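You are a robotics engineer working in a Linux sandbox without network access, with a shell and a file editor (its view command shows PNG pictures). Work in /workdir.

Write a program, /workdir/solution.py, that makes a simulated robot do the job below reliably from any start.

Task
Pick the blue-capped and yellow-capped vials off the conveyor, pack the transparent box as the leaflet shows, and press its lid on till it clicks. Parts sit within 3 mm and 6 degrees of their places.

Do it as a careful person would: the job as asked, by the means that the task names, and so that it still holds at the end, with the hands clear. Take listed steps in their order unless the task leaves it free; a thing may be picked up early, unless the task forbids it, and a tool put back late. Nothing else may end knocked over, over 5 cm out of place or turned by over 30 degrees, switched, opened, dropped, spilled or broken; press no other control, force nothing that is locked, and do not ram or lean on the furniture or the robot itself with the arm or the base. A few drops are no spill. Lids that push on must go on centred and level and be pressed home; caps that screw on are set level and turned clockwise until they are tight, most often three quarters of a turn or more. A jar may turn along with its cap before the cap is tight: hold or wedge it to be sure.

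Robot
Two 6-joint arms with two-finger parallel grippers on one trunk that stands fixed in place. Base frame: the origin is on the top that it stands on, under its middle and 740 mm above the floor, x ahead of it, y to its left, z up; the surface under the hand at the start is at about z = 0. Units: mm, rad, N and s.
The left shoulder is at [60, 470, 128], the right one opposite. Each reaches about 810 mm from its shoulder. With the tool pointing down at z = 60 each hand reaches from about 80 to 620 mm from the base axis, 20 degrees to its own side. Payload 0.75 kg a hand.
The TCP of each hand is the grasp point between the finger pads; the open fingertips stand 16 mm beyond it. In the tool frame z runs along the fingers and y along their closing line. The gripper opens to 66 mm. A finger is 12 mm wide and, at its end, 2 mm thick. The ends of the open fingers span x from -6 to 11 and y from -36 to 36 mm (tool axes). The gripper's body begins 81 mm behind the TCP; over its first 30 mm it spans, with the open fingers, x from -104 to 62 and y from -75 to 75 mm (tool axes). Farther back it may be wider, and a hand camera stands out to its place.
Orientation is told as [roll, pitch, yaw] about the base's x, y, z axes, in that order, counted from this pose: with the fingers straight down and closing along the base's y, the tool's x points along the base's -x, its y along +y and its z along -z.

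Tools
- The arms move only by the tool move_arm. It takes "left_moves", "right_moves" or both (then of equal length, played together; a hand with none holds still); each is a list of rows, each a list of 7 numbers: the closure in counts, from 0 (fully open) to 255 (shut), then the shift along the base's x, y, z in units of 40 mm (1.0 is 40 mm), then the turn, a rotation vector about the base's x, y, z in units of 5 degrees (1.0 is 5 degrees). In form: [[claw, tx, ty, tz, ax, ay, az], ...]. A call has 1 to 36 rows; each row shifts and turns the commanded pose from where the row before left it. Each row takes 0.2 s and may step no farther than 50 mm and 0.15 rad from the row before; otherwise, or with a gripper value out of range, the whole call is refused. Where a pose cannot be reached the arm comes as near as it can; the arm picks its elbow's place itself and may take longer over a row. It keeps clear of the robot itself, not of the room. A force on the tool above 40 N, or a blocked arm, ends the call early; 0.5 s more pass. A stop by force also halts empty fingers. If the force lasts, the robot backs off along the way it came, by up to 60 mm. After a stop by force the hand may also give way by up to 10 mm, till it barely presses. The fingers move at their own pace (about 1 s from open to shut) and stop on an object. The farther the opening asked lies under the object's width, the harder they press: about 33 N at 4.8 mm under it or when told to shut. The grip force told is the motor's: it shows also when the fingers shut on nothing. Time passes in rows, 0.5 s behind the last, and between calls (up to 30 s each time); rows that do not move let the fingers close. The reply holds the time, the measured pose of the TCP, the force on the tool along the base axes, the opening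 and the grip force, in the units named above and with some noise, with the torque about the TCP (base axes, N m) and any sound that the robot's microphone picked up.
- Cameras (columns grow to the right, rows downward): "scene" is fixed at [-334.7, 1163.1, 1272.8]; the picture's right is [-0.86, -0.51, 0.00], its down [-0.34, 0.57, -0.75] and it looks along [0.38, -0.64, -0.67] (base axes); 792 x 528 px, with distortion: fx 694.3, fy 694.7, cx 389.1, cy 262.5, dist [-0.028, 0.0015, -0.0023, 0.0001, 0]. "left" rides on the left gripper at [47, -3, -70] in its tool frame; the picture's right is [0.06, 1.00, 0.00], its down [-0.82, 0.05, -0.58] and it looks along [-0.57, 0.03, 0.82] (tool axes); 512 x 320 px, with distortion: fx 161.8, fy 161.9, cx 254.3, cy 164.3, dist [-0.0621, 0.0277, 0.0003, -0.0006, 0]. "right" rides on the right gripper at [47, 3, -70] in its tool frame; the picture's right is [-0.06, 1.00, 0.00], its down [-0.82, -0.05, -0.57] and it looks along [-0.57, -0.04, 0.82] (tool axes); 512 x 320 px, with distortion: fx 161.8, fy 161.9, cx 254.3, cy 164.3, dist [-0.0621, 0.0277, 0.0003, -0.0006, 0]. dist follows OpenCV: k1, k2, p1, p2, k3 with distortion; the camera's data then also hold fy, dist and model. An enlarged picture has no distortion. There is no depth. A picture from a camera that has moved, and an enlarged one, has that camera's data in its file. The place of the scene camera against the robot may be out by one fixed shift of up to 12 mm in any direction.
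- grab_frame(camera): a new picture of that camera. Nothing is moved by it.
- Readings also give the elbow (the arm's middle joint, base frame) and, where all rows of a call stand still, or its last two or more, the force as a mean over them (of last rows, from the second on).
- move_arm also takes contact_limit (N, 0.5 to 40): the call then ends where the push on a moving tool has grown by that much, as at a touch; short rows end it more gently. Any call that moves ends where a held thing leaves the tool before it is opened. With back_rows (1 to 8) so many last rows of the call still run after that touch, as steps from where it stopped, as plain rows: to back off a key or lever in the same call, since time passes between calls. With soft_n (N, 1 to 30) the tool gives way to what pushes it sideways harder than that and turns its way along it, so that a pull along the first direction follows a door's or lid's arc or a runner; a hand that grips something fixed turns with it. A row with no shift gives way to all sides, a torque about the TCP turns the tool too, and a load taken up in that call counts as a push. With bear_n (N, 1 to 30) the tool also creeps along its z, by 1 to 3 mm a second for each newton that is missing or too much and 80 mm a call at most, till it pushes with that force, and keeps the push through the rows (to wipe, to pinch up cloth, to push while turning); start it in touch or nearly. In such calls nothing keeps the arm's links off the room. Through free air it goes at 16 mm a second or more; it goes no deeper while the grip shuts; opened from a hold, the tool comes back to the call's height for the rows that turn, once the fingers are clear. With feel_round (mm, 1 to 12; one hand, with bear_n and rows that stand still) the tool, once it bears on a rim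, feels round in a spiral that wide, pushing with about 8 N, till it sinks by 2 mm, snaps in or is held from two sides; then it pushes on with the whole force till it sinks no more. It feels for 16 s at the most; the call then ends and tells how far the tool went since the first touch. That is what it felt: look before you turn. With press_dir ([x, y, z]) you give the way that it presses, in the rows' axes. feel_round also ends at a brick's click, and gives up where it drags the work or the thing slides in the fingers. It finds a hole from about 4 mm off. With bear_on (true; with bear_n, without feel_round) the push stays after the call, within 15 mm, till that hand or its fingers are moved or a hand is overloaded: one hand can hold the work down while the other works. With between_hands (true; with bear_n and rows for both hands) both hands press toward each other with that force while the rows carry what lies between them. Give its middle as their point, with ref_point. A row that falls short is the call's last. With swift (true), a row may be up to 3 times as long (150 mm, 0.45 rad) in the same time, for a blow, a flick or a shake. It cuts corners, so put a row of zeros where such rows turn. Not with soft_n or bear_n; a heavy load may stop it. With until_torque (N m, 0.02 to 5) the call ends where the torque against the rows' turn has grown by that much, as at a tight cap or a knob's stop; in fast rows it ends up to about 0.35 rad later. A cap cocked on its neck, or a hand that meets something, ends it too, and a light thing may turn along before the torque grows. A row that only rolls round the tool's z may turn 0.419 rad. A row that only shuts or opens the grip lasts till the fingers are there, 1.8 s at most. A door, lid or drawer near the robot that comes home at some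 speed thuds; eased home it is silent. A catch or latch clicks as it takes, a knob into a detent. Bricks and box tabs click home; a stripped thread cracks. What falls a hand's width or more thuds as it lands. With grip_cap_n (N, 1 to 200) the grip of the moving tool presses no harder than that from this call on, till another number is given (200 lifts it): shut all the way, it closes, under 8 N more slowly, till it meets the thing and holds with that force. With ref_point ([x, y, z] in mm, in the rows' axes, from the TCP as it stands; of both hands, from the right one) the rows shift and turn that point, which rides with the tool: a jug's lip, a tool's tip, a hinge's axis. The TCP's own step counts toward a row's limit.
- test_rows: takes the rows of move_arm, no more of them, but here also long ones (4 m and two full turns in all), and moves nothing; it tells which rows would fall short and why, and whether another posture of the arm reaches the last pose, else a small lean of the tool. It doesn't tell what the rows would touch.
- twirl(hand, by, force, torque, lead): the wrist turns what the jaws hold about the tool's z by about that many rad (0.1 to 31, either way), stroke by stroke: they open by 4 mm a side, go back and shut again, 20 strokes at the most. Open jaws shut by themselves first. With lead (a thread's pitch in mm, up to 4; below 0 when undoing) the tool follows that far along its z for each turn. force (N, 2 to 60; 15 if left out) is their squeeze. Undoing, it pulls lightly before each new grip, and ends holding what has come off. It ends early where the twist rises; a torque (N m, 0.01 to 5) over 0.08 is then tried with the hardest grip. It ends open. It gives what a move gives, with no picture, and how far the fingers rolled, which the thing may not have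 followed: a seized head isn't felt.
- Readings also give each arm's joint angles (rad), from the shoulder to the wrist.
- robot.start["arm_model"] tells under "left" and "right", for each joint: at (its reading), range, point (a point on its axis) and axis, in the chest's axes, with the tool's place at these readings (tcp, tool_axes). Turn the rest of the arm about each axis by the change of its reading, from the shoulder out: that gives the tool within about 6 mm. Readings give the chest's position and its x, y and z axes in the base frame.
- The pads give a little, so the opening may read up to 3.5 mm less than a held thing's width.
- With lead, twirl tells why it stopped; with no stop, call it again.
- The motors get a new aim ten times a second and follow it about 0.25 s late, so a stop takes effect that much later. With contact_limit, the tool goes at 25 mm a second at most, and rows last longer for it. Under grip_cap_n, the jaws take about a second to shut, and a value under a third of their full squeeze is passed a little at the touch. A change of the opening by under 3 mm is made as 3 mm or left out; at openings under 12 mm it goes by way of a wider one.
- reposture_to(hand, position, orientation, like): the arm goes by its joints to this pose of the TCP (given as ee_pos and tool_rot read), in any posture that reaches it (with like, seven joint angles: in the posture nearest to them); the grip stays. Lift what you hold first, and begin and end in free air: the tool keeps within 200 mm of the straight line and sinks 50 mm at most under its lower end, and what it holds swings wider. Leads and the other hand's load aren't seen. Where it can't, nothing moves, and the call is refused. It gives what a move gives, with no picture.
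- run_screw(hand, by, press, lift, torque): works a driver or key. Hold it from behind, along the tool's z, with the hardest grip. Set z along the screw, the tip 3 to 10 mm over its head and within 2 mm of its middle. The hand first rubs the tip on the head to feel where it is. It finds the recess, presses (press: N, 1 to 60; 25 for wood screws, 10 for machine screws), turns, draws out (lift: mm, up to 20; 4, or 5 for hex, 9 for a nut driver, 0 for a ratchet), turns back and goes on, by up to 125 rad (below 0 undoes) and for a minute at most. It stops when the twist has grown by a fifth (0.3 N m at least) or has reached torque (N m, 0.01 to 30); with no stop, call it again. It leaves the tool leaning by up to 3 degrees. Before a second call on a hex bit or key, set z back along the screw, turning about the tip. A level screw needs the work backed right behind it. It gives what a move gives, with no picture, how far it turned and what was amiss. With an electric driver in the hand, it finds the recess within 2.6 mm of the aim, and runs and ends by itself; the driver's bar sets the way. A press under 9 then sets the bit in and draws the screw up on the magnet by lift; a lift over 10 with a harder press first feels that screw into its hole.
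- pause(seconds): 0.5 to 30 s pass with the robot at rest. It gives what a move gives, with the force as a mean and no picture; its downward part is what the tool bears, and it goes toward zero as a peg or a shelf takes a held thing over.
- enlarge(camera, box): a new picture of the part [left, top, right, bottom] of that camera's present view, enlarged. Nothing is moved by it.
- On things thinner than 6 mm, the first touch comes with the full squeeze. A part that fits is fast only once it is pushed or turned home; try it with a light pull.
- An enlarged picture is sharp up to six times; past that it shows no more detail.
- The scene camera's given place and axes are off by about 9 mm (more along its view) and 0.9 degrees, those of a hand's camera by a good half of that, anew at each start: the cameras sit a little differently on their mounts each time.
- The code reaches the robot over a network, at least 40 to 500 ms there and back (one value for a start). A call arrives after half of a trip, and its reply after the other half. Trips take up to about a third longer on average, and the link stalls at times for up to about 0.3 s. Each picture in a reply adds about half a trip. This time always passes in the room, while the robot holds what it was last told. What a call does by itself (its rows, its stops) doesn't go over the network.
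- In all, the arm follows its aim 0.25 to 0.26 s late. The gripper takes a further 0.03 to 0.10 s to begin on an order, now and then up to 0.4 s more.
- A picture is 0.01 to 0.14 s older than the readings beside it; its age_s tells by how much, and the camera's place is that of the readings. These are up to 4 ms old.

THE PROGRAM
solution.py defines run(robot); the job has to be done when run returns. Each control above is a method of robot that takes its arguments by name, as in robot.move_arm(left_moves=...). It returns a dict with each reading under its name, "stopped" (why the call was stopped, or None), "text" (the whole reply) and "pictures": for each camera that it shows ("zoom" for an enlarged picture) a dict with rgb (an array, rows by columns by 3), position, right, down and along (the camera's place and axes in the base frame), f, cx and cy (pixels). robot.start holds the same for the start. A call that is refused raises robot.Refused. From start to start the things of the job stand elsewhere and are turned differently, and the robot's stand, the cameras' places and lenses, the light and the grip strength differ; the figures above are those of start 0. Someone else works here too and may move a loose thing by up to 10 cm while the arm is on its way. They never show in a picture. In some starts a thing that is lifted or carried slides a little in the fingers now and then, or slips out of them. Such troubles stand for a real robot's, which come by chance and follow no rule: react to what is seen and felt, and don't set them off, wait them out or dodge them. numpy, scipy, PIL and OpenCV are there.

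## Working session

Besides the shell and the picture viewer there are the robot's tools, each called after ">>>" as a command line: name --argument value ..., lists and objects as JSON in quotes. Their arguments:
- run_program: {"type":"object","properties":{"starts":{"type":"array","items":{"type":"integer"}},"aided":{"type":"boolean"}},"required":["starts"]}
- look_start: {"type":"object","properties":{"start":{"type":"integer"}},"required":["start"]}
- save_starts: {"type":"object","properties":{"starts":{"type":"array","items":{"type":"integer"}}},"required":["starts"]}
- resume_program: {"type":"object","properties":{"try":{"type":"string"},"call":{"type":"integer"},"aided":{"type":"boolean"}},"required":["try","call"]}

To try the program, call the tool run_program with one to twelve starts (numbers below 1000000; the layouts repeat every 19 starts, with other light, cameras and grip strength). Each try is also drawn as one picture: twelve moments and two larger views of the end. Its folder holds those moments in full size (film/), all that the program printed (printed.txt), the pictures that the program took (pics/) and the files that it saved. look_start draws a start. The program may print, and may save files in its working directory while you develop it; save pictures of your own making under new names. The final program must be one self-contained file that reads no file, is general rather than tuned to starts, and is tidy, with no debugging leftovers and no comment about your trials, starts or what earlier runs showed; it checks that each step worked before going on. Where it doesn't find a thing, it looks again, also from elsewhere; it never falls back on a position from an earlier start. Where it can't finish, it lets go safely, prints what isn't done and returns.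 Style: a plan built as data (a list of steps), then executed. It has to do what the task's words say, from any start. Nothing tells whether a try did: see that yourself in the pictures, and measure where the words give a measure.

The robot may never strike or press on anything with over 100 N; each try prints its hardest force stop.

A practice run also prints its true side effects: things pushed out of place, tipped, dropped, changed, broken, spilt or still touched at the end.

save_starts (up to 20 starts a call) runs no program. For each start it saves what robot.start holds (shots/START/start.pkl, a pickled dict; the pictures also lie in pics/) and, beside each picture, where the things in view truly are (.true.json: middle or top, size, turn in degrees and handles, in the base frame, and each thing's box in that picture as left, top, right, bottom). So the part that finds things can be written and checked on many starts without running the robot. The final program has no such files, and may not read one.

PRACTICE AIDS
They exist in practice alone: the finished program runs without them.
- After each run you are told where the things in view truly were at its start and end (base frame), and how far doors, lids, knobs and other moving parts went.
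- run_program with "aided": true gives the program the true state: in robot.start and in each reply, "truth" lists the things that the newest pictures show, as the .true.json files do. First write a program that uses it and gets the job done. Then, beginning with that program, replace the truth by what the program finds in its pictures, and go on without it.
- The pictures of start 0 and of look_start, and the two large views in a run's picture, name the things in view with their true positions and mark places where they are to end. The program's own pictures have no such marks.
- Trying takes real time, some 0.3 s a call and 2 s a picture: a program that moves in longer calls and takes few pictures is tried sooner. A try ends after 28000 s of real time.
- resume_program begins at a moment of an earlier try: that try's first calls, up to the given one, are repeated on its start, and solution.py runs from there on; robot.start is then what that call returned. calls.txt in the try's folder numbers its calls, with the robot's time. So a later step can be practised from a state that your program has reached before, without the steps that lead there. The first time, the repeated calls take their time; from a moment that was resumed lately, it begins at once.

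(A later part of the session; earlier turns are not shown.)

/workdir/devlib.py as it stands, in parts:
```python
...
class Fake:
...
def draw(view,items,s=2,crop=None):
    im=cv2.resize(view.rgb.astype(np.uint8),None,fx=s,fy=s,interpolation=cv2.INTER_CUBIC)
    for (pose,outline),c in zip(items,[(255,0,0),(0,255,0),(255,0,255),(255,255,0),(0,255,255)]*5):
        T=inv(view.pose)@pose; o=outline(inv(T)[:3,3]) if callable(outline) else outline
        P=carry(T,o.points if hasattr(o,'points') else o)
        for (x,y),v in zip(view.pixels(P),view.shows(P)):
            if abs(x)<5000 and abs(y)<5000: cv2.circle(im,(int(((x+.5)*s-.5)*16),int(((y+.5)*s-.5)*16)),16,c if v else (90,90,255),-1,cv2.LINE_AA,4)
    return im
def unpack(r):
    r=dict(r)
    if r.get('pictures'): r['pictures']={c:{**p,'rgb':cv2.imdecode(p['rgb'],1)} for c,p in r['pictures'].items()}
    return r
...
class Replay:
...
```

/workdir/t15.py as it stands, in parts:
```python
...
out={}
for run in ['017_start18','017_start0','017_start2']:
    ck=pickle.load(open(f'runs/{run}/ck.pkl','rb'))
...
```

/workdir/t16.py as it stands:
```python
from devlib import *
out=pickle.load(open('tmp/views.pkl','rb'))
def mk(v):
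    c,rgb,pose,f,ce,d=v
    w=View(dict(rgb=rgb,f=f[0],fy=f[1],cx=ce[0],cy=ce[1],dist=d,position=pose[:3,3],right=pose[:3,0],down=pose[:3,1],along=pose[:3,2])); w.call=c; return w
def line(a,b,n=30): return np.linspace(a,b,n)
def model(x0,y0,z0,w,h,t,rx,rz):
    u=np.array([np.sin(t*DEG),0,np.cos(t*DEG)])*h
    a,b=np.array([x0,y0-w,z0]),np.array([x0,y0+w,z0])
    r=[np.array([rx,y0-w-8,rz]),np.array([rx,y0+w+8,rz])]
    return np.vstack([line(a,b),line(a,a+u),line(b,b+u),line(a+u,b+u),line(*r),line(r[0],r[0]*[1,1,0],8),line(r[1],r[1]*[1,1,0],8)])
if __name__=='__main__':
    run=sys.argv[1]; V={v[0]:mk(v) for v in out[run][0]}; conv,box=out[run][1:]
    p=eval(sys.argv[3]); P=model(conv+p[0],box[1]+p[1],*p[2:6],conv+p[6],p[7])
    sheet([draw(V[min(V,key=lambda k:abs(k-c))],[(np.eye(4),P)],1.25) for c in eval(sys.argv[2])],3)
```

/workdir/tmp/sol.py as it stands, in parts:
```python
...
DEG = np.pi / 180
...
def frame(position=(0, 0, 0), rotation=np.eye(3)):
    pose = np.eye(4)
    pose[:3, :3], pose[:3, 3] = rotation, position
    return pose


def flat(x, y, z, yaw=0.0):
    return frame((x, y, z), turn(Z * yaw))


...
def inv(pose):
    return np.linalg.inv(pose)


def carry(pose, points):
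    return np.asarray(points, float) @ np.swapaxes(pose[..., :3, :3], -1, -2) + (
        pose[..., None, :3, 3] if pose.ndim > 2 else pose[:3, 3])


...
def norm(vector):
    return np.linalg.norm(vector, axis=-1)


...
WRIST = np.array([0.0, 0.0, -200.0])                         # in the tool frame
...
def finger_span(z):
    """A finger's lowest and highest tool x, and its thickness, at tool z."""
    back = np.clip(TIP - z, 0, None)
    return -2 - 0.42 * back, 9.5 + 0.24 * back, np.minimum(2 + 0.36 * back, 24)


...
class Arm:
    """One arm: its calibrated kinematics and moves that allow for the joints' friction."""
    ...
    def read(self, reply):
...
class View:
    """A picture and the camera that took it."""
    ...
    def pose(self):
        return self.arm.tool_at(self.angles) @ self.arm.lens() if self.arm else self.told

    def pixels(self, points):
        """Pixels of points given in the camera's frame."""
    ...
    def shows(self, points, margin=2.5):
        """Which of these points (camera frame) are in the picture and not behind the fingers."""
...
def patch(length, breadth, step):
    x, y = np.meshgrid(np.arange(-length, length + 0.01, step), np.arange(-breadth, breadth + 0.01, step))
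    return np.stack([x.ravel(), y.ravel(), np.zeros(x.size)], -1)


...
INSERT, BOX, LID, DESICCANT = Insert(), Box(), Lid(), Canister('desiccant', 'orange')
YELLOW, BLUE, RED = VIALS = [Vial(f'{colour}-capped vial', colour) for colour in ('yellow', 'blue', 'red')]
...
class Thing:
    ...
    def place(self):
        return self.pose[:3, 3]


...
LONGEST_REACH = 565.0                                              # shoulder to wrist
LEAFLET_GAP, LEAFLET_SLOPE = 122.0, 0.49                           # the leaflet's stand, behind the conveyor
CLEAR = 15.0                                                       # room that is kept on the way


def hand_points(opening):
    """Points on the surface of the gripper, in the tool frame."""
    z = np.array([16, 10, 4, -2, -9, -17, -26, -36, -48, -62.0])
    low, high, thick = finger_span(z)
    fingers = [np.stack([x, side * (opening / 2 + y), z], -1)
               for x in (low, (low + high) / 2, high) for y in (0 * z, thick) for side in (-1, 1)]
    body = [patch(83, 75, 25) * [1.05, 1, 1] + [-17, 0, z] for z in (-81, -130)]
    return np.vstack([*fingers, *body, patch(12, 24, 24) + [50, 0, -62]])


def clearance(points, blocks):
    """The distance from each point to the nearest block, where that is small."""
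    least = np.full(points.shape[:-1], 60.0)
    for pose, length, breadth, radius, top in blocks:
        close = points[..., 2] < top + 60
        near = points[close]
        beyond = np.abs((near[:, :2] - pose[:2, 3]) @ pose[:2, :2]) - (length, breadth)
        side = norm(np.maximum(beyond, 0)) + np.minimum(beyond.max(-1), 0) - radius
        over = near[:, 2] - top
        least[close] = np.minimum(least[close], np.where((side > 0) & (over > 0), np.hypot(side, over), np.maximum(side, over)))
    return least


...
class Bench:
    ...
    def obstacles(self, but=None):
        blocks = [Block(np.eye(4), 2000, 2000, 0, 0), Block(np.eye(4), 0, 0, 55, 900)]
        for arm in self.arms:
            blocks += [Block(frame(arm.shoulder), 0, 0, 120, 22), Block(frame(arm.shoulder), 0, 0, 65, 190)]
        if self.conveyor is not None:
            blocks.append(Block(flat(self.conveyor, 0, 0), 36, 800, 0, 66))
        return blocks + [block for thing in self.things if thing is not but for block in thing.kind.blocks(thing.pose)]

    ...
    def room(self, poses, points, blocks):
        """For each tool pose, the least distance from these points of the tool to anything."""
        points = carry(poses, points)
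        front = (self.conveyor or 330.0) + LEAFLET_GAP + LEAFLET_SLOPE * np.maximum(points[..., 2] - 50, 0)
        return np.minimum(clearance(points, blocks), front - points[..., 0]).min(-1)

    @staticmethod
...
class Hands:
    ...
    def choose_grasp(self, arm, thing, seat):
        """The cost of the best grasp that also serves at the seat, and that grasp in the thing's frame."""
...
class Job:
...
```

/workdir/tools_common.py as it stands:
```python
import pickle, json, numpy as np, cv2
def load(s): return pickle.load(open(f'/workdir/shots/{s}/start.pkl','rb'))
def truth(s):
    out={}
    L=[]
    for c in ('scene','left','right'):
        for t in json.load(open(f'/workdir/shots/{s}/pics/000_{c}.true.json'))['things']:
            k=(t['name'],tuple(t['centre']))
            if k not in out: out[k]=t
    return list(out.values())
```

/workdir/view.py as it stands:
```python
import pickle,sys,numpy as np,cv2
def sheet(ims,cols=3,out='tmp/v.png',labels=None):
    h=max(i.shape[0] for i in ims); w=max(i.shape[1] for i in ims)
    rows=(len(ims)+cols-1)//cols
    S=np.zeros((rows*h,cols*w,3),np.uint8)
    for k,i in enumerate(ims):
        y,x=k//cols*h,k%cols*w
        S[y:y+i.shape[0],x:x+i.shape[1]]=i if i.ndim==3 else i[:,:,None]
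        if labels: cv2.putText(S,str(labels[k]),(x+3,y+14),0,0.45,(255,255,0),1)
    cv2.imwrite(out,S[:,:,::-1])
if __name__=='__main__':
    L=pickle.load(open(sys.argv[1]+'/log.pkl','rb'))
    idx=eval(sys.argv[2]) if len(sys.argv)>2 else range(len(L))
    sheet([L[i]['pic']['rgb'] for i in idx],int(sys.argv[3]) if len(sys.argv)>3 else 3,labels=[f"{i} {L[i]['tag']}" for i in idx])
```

>>> run_program --starts '[6]'

```text
start 6: the program ran to its end; ended at 30 s after 19 calls; force stops 0; side effects: none; picture: runs/018_start6/film.png
truly, at the start (base frame, mm): vial insert middle [68.0, 266.0, 19.0], turned -31.0 degrees; blue-capped sample vial middle [339.0, 408.0, 74.0], turned 121.0 degrees; blue-capped sample vial middle [331.0, 160.0, 74.0], turned -161.0 degrees; yellow-capped solvent vial middle [325.0, 215.0, 74.0], turned -135.0 degrees; blue-capped sample vial middle [320.0, 346.0, 74.0], turned -20.0 degrees; blue-capped sample vial middle [335.0, 95.0, 74.0], turned -50.0 degrees; yellow-capped solvent vial middle [329.0, 33.0, 74.0], turned -91.0 degrees; blue-capped sample vial middle [326.0, -26.0, 74.0], turned -84.0 degrees; blue-capped sample vial middle [339.0, -154.0, 74.0], turned 33.0 degrees; yellow-capped solvent vial middle [334.0, -207.0, 74.0], turned -138.0 degrees; blue-capped sample vial middle [325.0, -266.0, 74.0], turned -90.0 degrees; blue-capped sample vial middle [327.0, -325.0, 74.0], turned -108.0 degrees; yellow-capped solvent vial middle [328.0, -387.0, 74.0], turned -125.0 degrees; desiccant canister middle [432.0, -135.0, 16.0], turned 109.0 degrees; transparent lid middle [104.0, -279.0, 16.0], turned -3.0 degrees; red-capped sample vial middle [334.0, -84.0, 74.0], turned -134.0 degrees
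truly, at the end (base frame, mm): vial insert middle [68.0, 266.0, 19.0], turned -31.0 degrees; blue-capped sample vial middle [339.0, 408.0, 74.0], turned 121.0 degrees; blue-capped sample vial middle [331.0, 160.0, 74.0], turned -161.0 degrees; yellow-capped solvent vial middle [325.0, 215.0, 74.0], turned -135.0 degrees; blue-capped sample vial middle [320.0, 346.0, 74.0], turned -20.0 degrees; blue-capped sample vial middle [335.0, 95.0, 74.0], turned -50.0 degrees; yellow-capped solvent vial middle [329.0, 33.0, 74.0], turned -91.0 degrees; blue-capped sample vial middle [326.0, -26.0, 74.0], turned -84.0 degrees; blue-capped sample vial middle [339.0, -154.0, 74.0], turned 33.0 degrees; yellow-capped solvent vial middle [334.0, -207.0, 74.0], turned -138.0 degrees; blue-capped sample vial middle [325.0, -266.0, 74.0], turned -90.0 degrees; blue-capped sample vial middle [327.0, -325.0, 74.0], turned -108.0 degrees; yellow-capped solvent vial middle [328.0, -387.0, 74.0], turned -125.0 degrees; desiccant canister middle [432.0, -135.0, 16.0], turned 109.0 degrees; transparent lid middle [104.0, -279.0, 16.0], turned -3.0 degrees; red-capped sample vial middle [334.0, -84.0, 74.0], turned -134.0 degrees
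[  69.  -846.3  450.1] [ 0.13  0.91 -0.39]
real 34 s, cpu 1 s, calls 19, pictures 6
```

```bash
cd /workdir && cat > t20.py <<'EOF'
from devlib import *
r=Replay('018_start6'); a=Arm(Fake(r.start),'right'); ims=[]
def boxpts(x0,x1,y0,y1,z0,z1):
    P=[]
    for t in np.linspace(0,1,16):
        for y in (y0,y1):
            for z in (z0,z1): P.append([x0+t*(x1-x0),y,z])
        for x in (x0,x1):
            for z in (z0,z1): P.append([x,y0+t*(y1-y0),z])
    return np.array(P)
B=eval(sys.argv[1]) if len(sys.argv)>1 else []
recs=[]
for n,k,x in r.log:
    if n=='move_arm': a.read(x)
    if n=='enlarge': recs.append((View(unpack(x)['pictures']['zoom']),a.reading.copy(),a.width))
pickle.dump([(v.rgb,v.told,v.focal,v.centre,T,w) for v,T,w in recs],open('tmp/shape.pkl','wb'))
for v,T,w in recs:
    im=np.uint8(255*(v.rgb/255)**0.5).copy(); print(im.shape, inv(T)[:3,:3]@v.pose[:3,2], carry(inv(T),v.pose[:3,3]))
    for P in [boxpts(*b) for b in B]+[hand_points(w)[:120]]:
        for x,y in v.pixels(carry(inv(v.pose)@T,P)): cv2.circle(im,(int(x),int(y)),1,(255,0,0),-1)
    ims.append(im)
sheet(ims,2)
EOF
python3 t20.py
```

```text
(524, 792, 3) [0.2  0.78 0.6 ] [  -5.16 -573.86 -403.55]
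(524, 792, 3) [0.2  0.78 0.6 ] [   0.75 -575.83 -405.43]
(524, 792, 3) [-0.95  0.19  0.25] [ 689.12    1.66 -141.99]
(524, 792, 3) [-0.95  0.19  0.24] [ 689.91    4.89 -145.61]
(524, 792, 3) [0.98 0.13 0.11] [-663.79 -229.9   -59.78]
(524, 792, 3) [0.98 0.12 0.14] [-662.91 -222.3   -80.01]
```

View /workdir/tmp/v.png

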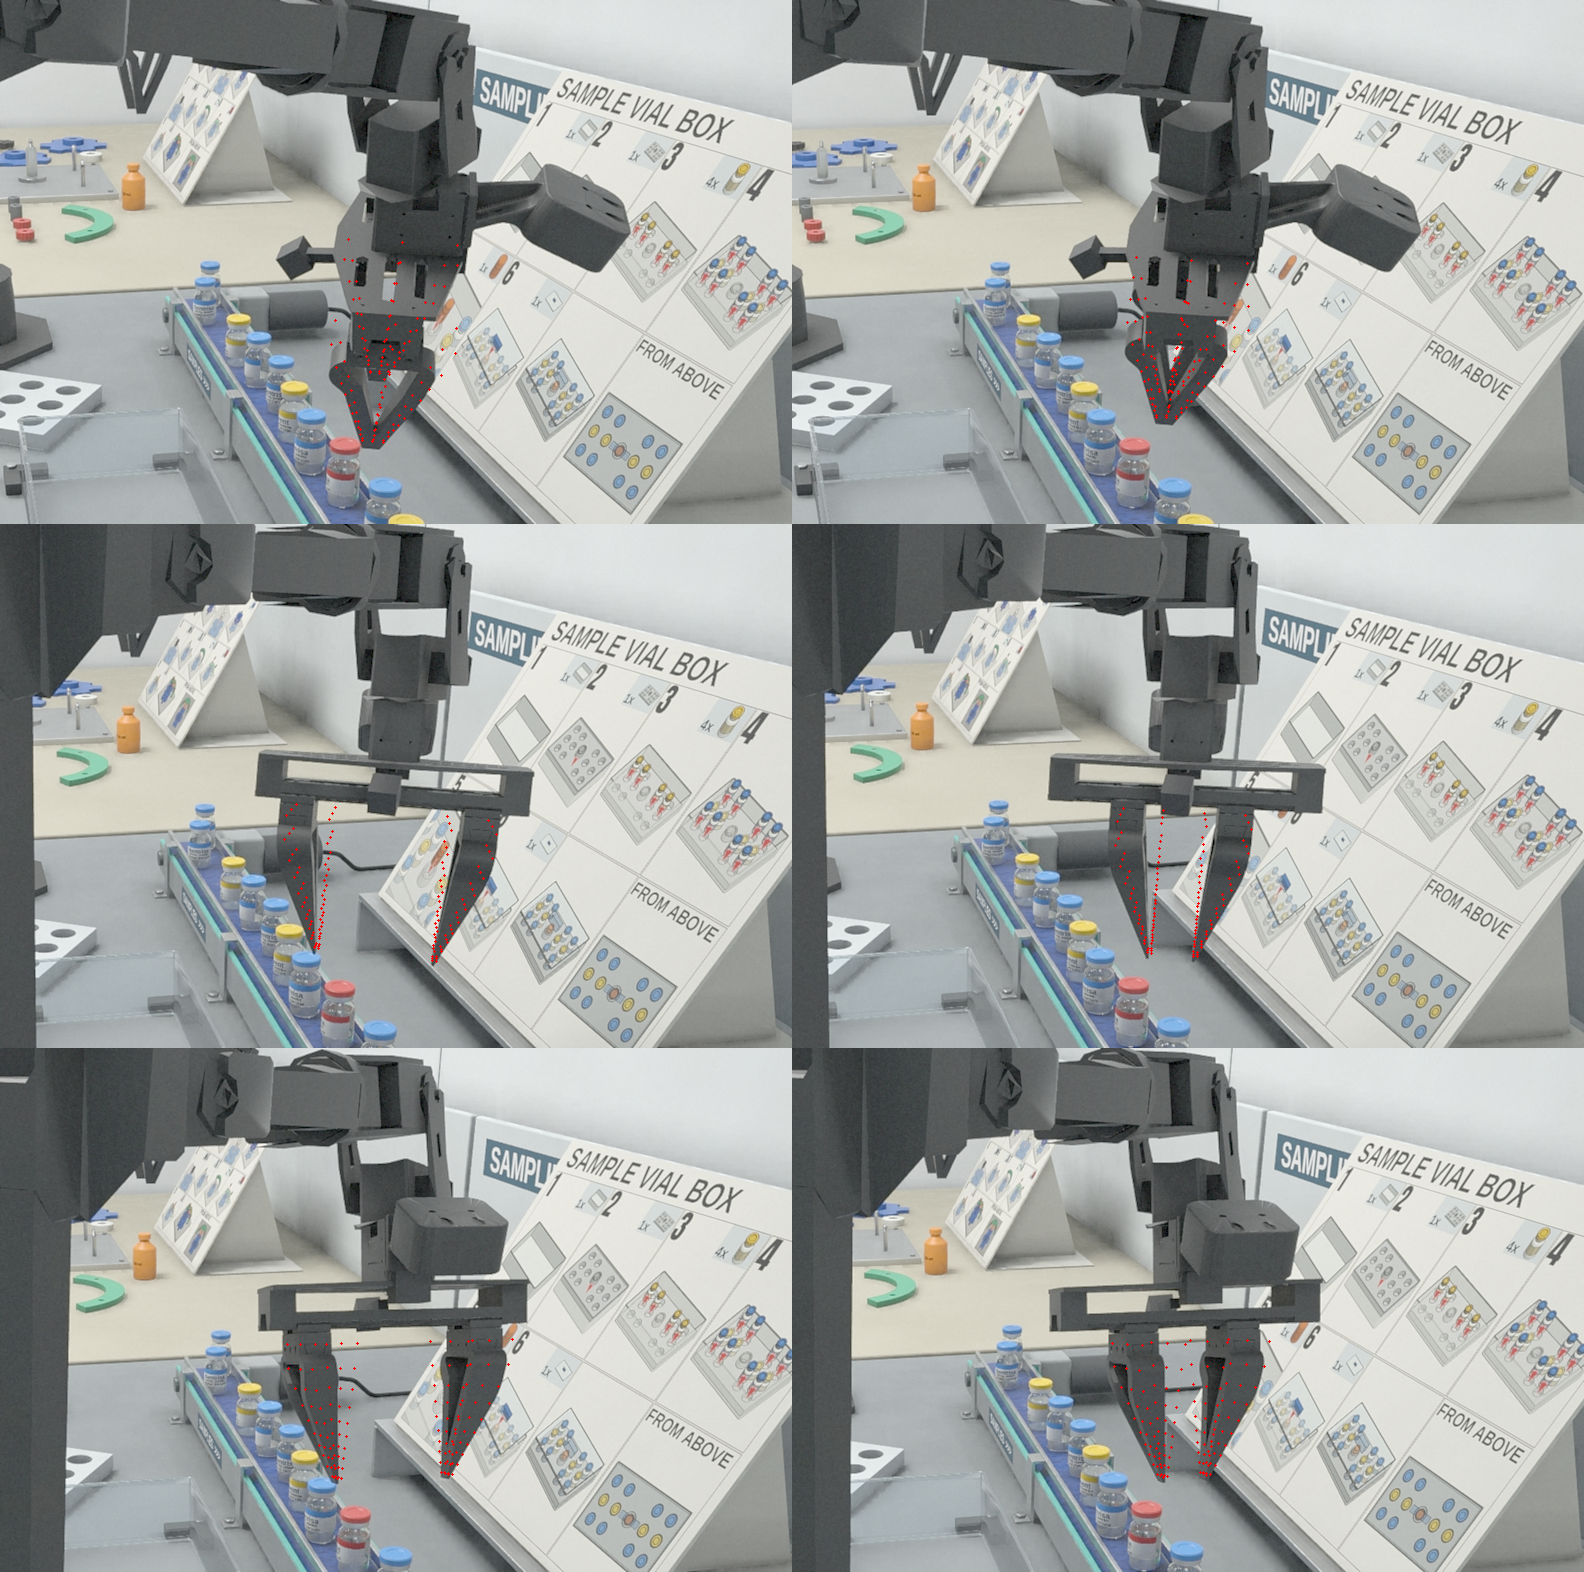

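```bash
cd /workdir && cat > t21.py <<'EOF'
from devlib import *
recs=pickle.load(open('tmp/shape.pkl','rb'))
B=eval(sys.argv[1]); ims=[]
for rgb,told,f,c,T,w in recs[::2]:
    v=View(dict(rgb=rgb,f=f[0],fy=f[1],cx=c[0],cy=c[1],position=told[:3,3],right=told[:3,0],down=told[:3,1],along=told[:3,2]))
    im=cv2.resize(np.uint8(255*(v.rgb/255)**0.45),None,fx=1.6,fy=1.6,interpolation=cv2.INTER_CUBIC)
    for b,col in zip(B,[(255,0,0),(0,255,0),(0,0,255),(255,0,255),(255,255,0)]):
        C=np.array([[x,y,z] for x in b[:2] for y in b[2:4] for z in b[4:]],float)
        p=(v.pixels(carry(inv(v.pose)@T,C))*1.6).astype(int)
        for i in range(8):
            for j in (1,2,4):
                if not i&j: cv2.line(im,tuple(p[i]),tuple(p[i|j]),col,1,cv2.LINE_AA)
    ims.append(im[:,380:1040])
sheet(ims,3)
EOF
python3 t21.py "[(-30,30,-76,76,-68,-98),(40,62,-12,12,-66,-90),(-110,-56,-26,26,-100,-146),(-30,30,-30,30,-98,-200)]"
```

```text
(no output)
```

View /workdir/tmp/v.png

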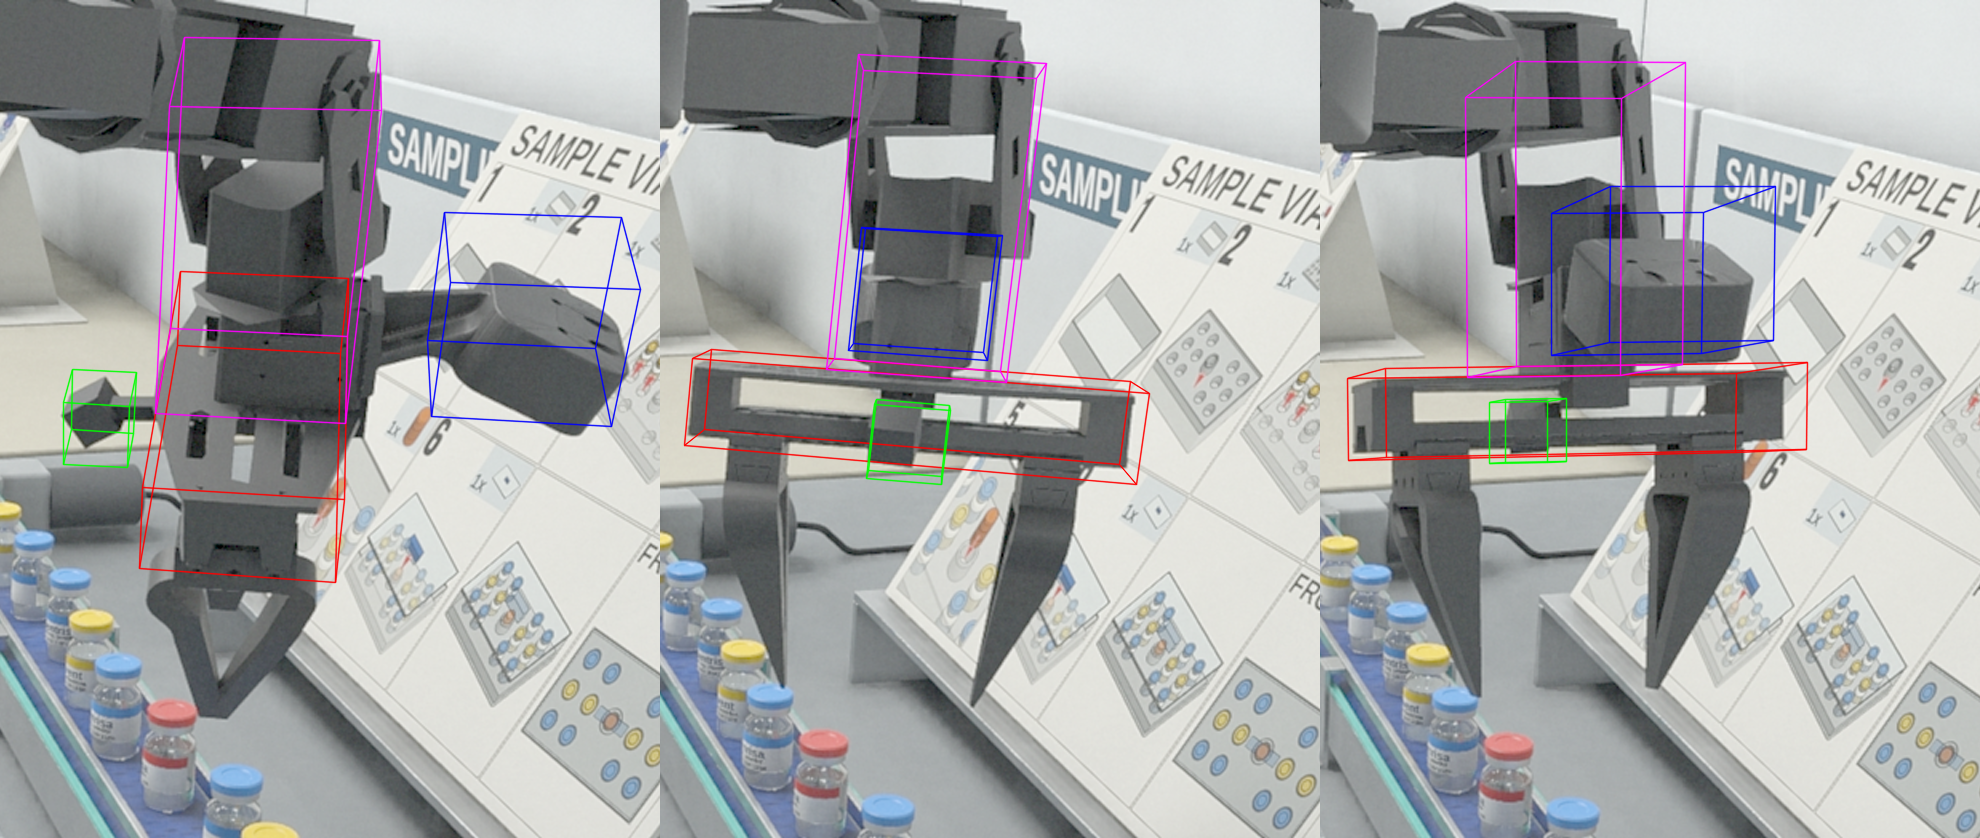

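```bash
cd /workdir && cp -r src old/src_0830 && python3 - <<'EOF'
import re
p='src/50_bench.py'; s=open(p).read()
old=s[s.index("def hand_points"):s.index("def clearance")]
new='''def hand_points(opening):
    """Points on the surface of the gripper, in the tool frame."""
    z = np.array([16, 10, 4, -2, -9, -17, -26, -36, -48, -62.0])
    low, high, thick = finger_span(z)
    fingers = [np.stack([x, side * (opening / 2 + y), z], -1)
               for x in (low, (low + high) / 2, high) for y in (0 * z, thick) for side in (-1, 1)]
    return np.vstack([*fingers, *(patch(length, breadth, step) + [x, 0, z] for x, length, breadth, step, heights in BODY for z in heights)])


'''
s=s.replace(old,new)
s=s.replace('''LEAFLET_GAP, LEAFLET_SLOPE = 122.0, 0.49                           # the leaflet's stand, behind the conveyor
''','''STAND_GAP, STAND_SLOPE, STAND_BREADTH, WALL_GAP = 124.0, 0.5, 240.0, 290.0    # the leaflet and the wall, behind the conveyor
# The gripper's rail, its camera, its bracket and its wrist: tool x, half sizes, spacing of points, and tool z.
BODY = [(0, 22.5, 75, 15, [-70]), (0, 30, 75, 30, [-96]), (51, 11, 11, 22, [-68, -90]),
        (-80, 25, 25, 25, [-94, -132]), (0, 33, 33, 33, [-140, -220])]
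''')
s=s.replace('''        front = (self.conveyor or 330.0) + LEAFLET_GAP + LEAFLET_SLOPE * np.maximum(points[..., 2] - 50, 0)
        return np.minimum(clearance(points, blocks), front - points[..., 0]).min(-1)
''','''        x, y, z = np.moveaxis(points, -1, 0)
        beyond = x - (self.conveyor or 330.0)
        stand = STAND_GAP + STAND_SLOPE * np.maximum(z - 50, 0) - beyond
        for box in (thing for thing in self.things if thing.kind is BOX):
            stand = np.minimum(np.maximum(stand, np.abs(y - box.place[1]) - STAND_BREADTH), WALL_GAP - beyond)
        return np.minimum(clearance(points, blocks), stand).min(-1)
''')
open(p,'w').write(s)
EOF
cat > world.py <<'EOF'
from devlib import *
BY={0:75,1:25,2:-125,8:25,9:75,11:25,12:75,13:75,14:25,15:125,16:75,17:125}
def world(s):
    st=load(s); job=Job(Fake(st)); b=job.bench; T=truth(s)
    vi=np.array([t['centre'] for t in T if 'capped' in t['name']]); conv=np.round((np.median(vi[:,0])-30)/50)*50+30
    b.conveyor=conv; job.box=Thing(BOX,flat(conv-155,BY.get(s,-25),0,-90*DEG)); job.insert=Thing(INSERT,job.box.pose@frame(Z*4))
    b.things=[job.box,job.insert]; d={}
    for t in T:
        k={'blue':BLUE,'yell':YELLOW,'red-':RED,'desi':DESICCANT,'tran':LID,'vial':INSERT}.get(t['name'][:4])
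        if k: d.setdefault(k,[]).append(Thing(k,flat(*t['centre'][:2],50 if k in VIALS else 0,t['yaw']*DEG)))
    d.setdefault(RED,[Thing(RED,flat(conv+4,BY.get(s,-25)-59,50))])
    for a in b.arms: a.calibrated=True
    return job,d
def show(g): 
    return 'lean %.0f yaw %.0f z %.0f'%(np.arccos(-g[2,2])/DEG,np.arctan2(-g[0,1],g[1,1])/DEG,g[2,3])
EOF
cat > t22.py <<'EOF'
from world import *
import sol
sol.LEANS=np.arange(0,46,5)*DEG
for s in range(19):
    job,d=world(s); b=job.bench; des,lid=d[DESICCANT][0],d[LID][0]
    b.things+=d[RED]+[des,lid]+[Thing(BLUE,job.insert.pose@frame(h+3*Z)) for h in INSERT.holes]
    out=f'{s} des {des.place[:2]}'
    for a in b.arms:
        c,g=job.hands.choose_grasp(a,des,job.insert.pose@frame(Z*19))
        if np.isfinite(c):
            P=des.pose@g
            out+=' | %s %.1f %s room %.1f reach %.0f'%(a.side[0],c,show(P),b.room(P[None],hand_points(33),b.obstacles(des))[0],norm(carry(P,WRIST)-a.shoulder))
    out+='  || lid'
    for a in b.arms:
        c,g=job.hands.choose_grasp(a,lid,job.box.pose@frame(Z*54))
        if np.isfinite(c): out+=' | %s %.1f %s'%(a.side[0],c,show(lid.pose@g))
    print(out)
EOF
python3 t22.py
```

```text
0 des [ 125. -103.] | l 2.0 lean 20 yaw -89 z 40 room 9.9 reach 517 | r 2.4 lean 25 yaw 76 z 40 room 21.5 reach 302  || lid | r 3.8 lean 25 yaw 37 z 33
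1 des [504.  17.]  || lid | r 1.6 lean 15 yaw 18 z 32
2 des [ 485. -415.] | r 6.7 lean 0 yaw -2 z 38 room 0.8 reach 445  || lid | r 0.6 lean 0 yaw -28 z 30
3 des [ 543. -113.] | r 7.0 lean 25 yaw 8 z 40 room 1.3 reach 535  || lid | r 1.6 lean 5 yaw 63 z 31
4 des [149.  15.] | l 1.6 lean 15 yaw -80 z 39 room 19.3 reach 425 | r 1.6 lean 10 yaw 85 z 39 room 17.3 reach 472  || lid | r 0.6 lean 5 yaw 10 z 31
5 des [115. -60.] | l 2.6 lean 15 yaw -134 z 39 room 4.1 reach 512 | r 1.6 lean 10 yaw 91 z 39 room 7.0 reach 395  || lid | r 1.7 lean 5 yaw 83 z 31
6 des [ 432. -135.] | r 2.0 lean 20 yaw 19 z 40 room 6.7 reach 449  || lid | r 1.6 lean 0 yaw -3 z 30
7 des [ 414. -354.] | r 1.6 lean 10 yaw 18 z 39 room 11.7 reach 356  || lid | r 0.5 lean 0 yaw 9 z 30
8 des [115. -69.] | l 3.2 lean 10 yaw -45 z 39 room 3.4 reach 527 | r 1.6 lean 10 yaw 90 z 39 room 5.5 reach 387  || lid | r 2.7 lean 10 yaw 155 z 31
9 des [139.  92.] | l 1.6 lean 10 yaw -72 z 39 room 21.5 reach 369 | r 2.4 lean 25 yaw 78 z 40 room 9.9 reach 491  || lid | r 5.5 lean 25 yaw 125 z 33
10 des [ 264. -179.] | l 9.5 lean 40 yaw -68 z 40 room 2.7 reach 552 | r 2.0 lean 15 yaw 22 z 39 room 7.0 reach 330  || lid | r 1.1 lean 0 yaw 14 z 30
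11 des [379.  32.] | l 5.1 lean 20 yaw 5 z 40 room 2.2 reach 519  || lid | r 2.9 lean 15 yaw 132 z 32
12 des [522. -36.] | r 7.0 lean 30 yaw 43 z 40 room 1.8 reach 538  || lid | r 4.6 lean 25 yaw 14 z 33
13 des [512.  13.]  || lid | r 4.9 lean 25 yaw 28 z 33
14 des [ 425. -215.]  || lid | r 0.9 lean 10 yaw 87 z 31
15 des [ 93. 148.] | l 1.6 lean 10 yaw -88 z 39 room 21.5 reach 309 | r 4.3 lean 35 yaw 92 z 40 room 11.1 reach 507  || lid | r 7.6 lean 35 yaw 49 z 33
16 des [271. -94.] | l 2.7 lean 25 yaw -74 z 40 room 7.6 reach 525 | r 2.4 lean 25 yaw 61 z 40 room 21.5 reach 358  || lid | r 6.5 lean 25 yaw 149 z 33
17 des [ 62. 138.] | l 1.6 lean 10 yaw -89 z 39 room 7.8 reach 317 | r 6.2 lean 40 yaw 136 z 40 room 12.4 reach 529  || lid | r 8.6 lean 35 yaw 111 z 33
18 des [ 297. -186.] | r 1.6 lean 10 yaw 49 z 39 room 12.6 reach 353  || lid | r 1.4 lean 5 yaw -29 z 31
```

```bash
cd /workdir && cat > t23.py <<'EOF'
from t16 import *
run=sys.argv[1]; V={v[0]:mk(v) for v in out[run][0]}; conv,box=out[run][1:]
items=[(np.eye(4),line([conv+x,-450,z],[conv+x,450,z],61)) for x,z in eval(sys.argv[3])]
sheet([draw(V[c],items,1.85) for c in eval(sys.argv[2])],2)
EOF
python3 t23.py 017_start18 "[82,88,92,101,106,110]" "[(-24,66),(24,66),(-26,46),(26,46),(-26,0)]"
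```

```text
(no output)
```

View /workdir/tmp/v.png

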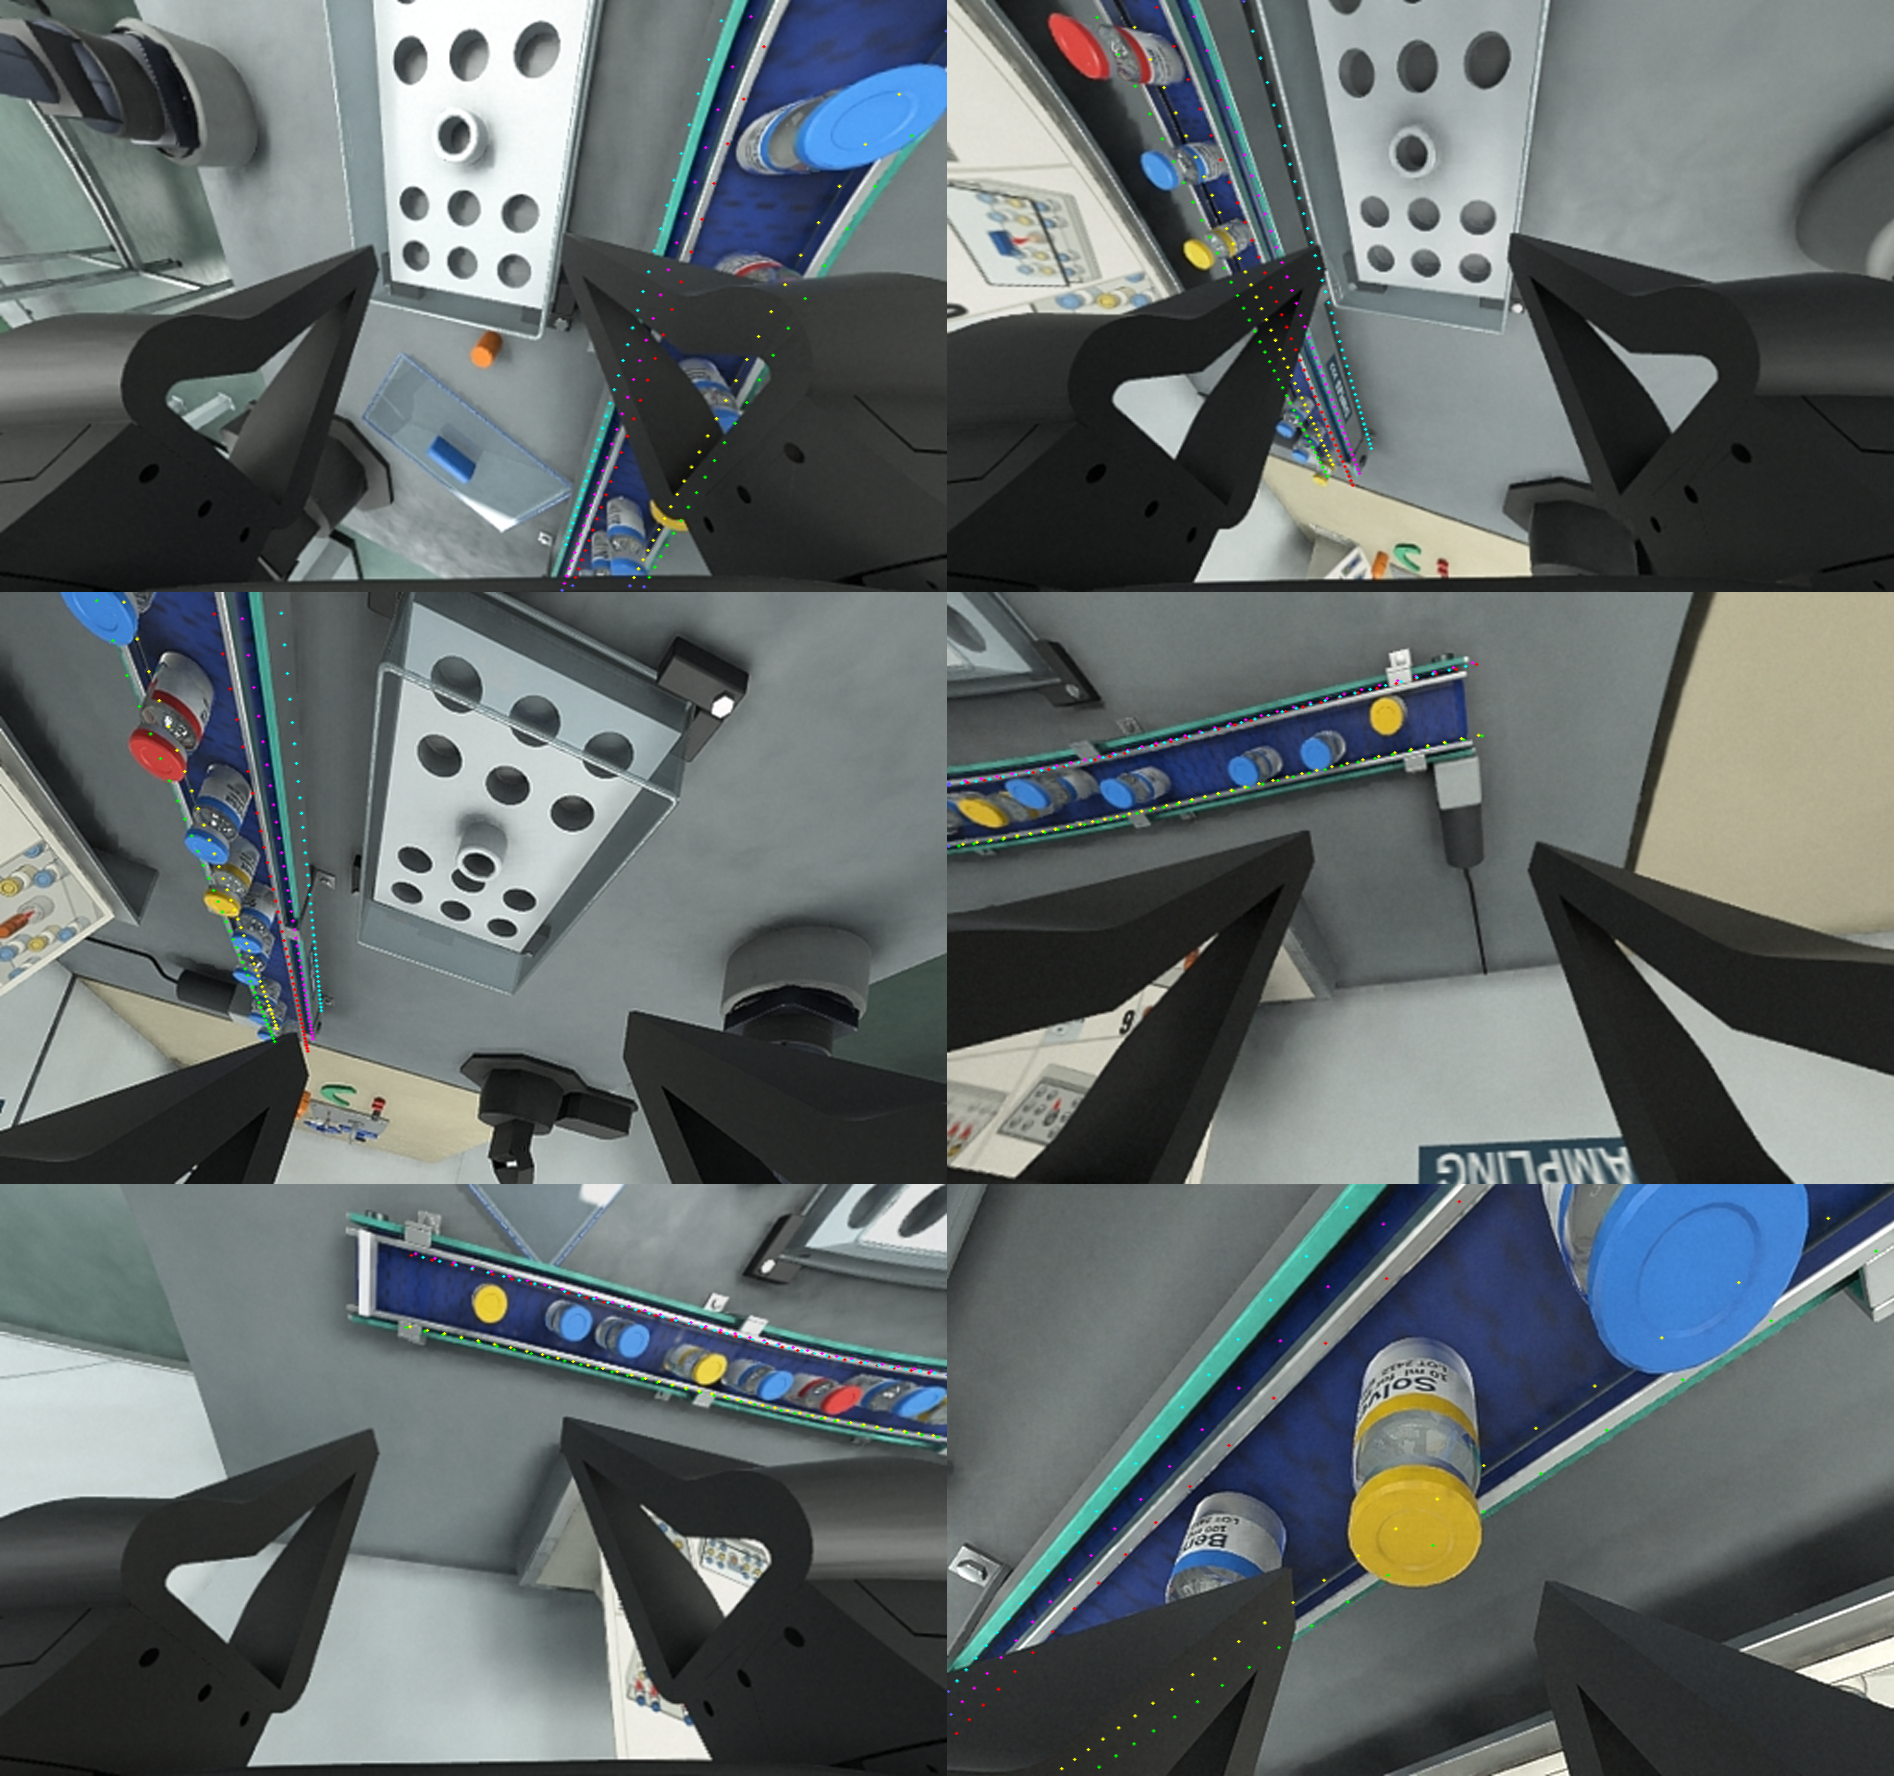

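```bash
cd /workdir && cat > t24.py <<'EOF'
from t16 import *
ims=[]
for run in ['017_start18','017_start0']:
    V=[mk(v) for v in out[run][0]]; conv,box=out[run][1:]
    xs=np.arange(-60,60.1,1.); zs=np.arange(90,-0.1,-1.); ys=np.arange(-350,400,15.)
    G=np.stack(np.meshgrid(xs+conv,zs,ys,indexing='xy'),-1)[...,[0,2,1]]
    S=[];W=[]
    for v in V:
        P=carry(inv(v.pose),G.reshape(-1,3)); px=v.pixels(P).astype(np.float32).reshape(len(zs),-1,2)
        c=cv2.remap(v.rgb,px,None,cv2.INTER_LINEAR).reshape(*G.shape)
        ok=(v.shows(P)&(norm(P)*160/v.focal[0]<200)).reshape(G.shape[:-1])&(c.mean(-1)>55)|((c[...,2]-c[...,0]>25)&(v.shows(P)&(norm(P)*160/v.focal[0]<200)).reshape(G.shape[:-1]))
        n=ok.sum(-1)
        if (n>3).mean()>0.5: S.append((c*ok[...,None]).sum(2)/(n[...,None]+1e-6)); W.append(n>3)
    S=np.array(S);W=np.array(W); m=(S*W[...,None]).sum(0)/W.sum(0)[...,None]
    im=cv2.resize(np.uint8(np.clip(m*1.3,0,255)),None,fx=7,fy=7,interpolation=cv2.INTER_CUBIC)
    for x in range(-60,61,10): cv2.line(im,((x+60)*7+3,0),((x+60)*7+3,700),(255,0,0),1) if x%20==0 else 0
    for z in range(0,91,10): cv2.line(im,(0,(90-z)*7+3),(900,(90-z)*7+3),(255,0,0),1); cv2.putText(im,str(z),(0,(90-z)*7),0,.4,(255,255,0))
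    ims.append(im); print(len(S))
sheet(ims,2)
EOF
python3 t24.py
```

```text
1
1/workdir/t24.py:14: RuntimeWarning: invalid value encountered in divide
  S=np.array(S);W=np.array(W); m=(S*W[...,None]).sum(0)/W.sum(0)[...,None]
/workdir/t24.py:15: RuntimeWarning: invalid value encountered in cast
  im=cv2.resize(np.uint8(np.clip(m*1.3,0,255)),None,fx=7,fy=7,interpolation=cv2.INTER_CUBIC)
```

View /workdir/tmp/v.png

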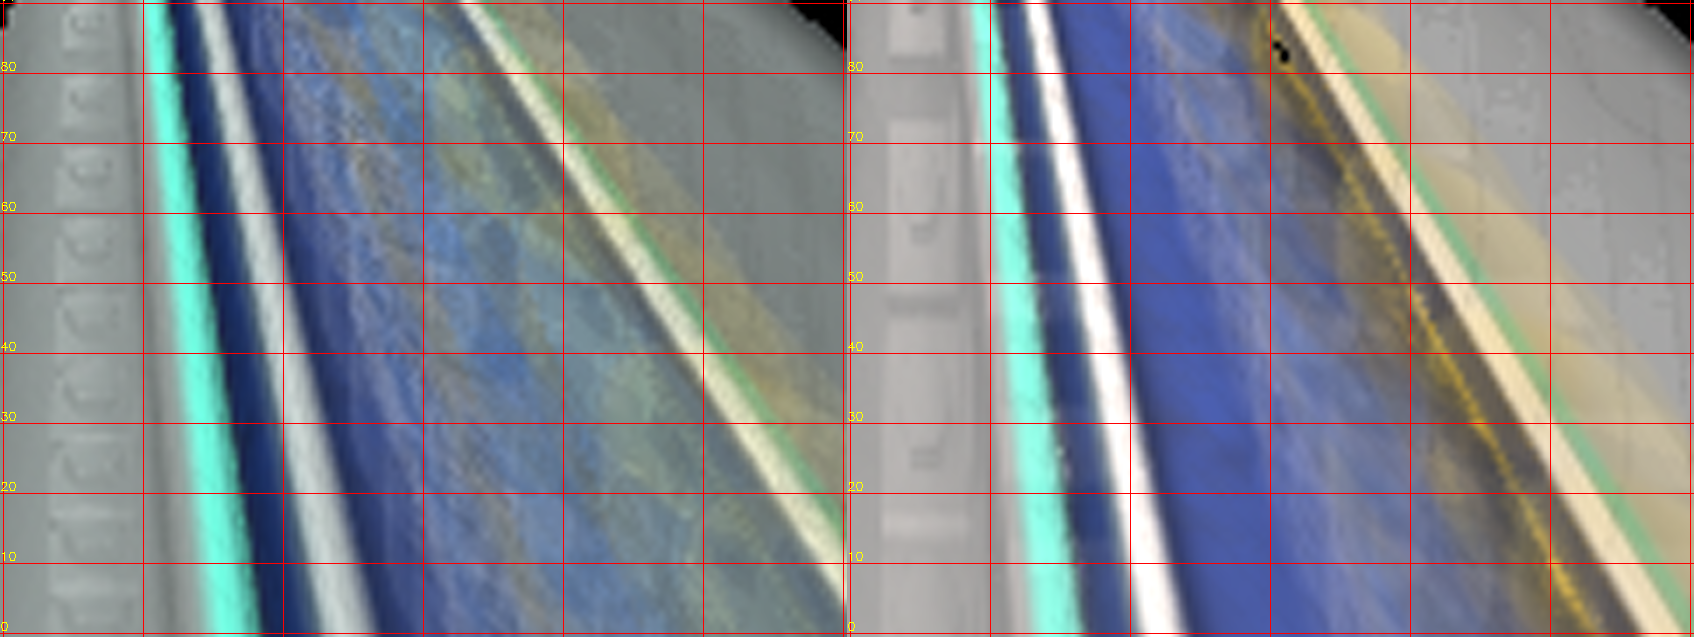

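```bash
cd /workdir && cat > t25.py <<'EOF'
from t16 import *
V={v[0]:mk(v) for v in out['017_start18'][0]}; conv,box=out['017_start18'][1:]
for c,o,pts in ((101,(947,592),[(1400,655,65),(1400,680,65),(1075,745,65),(1097,742,65),(1140,825,65),(1415,770,65),(1468,660,50),(1435,765,50),(1480,805,50),(1465,865,40)]),(106,(0,1184),[(420,1222,65),(410,1343,65),(755,1318,65),(705,1405,65),(350,1215,50),(365,1270,66)])):
  for x,y,z in pts:
    def f(p): return V[c].pixels(carry(inv(V[c].pose),[*p,z]))-((np.array([x,y])-o+.5)/1.85-.5)
    print(c,least_squares(f,[430,0]).x-box[:2]-[155,0])
EOF
python3 t25.py; python3 -c "
from devlib import *
a=Arm(Fake(load(0)),'left'); print(a.limits/DEG)"; grep -n "TROUBLE\|!\|##" runs/017_start6/log.txt; tail -5 runs/017_start6/log.txt
```

```text
101 [-39.13 422.48]
101 [-24.55 419.06]
101 [-35.5  138.66]
101 [-34.37 158.42]
101 [ 36.24 138.56]
101 [ 41.11 417.  ]
101 [-27.27 472.1 ]
101 [ 43.54 434.58]
101 [ 88.02 471.35]
101 [157.81 450.28]
106 [ -42.77 -419.89]
106 [  36.35 -420.3 ]
106 [ -37.6  -147.19]
106 [  35.02 -140.36]
106 [ -38.42 -471.8 ]
106 [  -8.07 -456.98]
[[-175.    175.  ]
 [-104.     70.  ]
 [   6.88  178.  ]
 [-175.    175.  ]
 [   6.88  126.  ]
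 [-175.    175.  ]]
21:[49]   ! measure_load the insert cannot be made out in the fingers
22:[49]   ! inspect the insert cannot be made out in the fingers
23:[49] TROUBLE the insert cannot be made out in the fingers
[39] learn left box 0.82 [165.07 -28.89   0.  ] 89.08 share 0.93 n 124
[46]   picked width 28.1 held [-0.63  0.06 29.43]
[49]   ! measure_load the insert cannot be made out in the fingers
[49]   ! inspect the insert cannot be made out in the fingers
[49] TROUBLE the insert cannot be made out in the fingers
```

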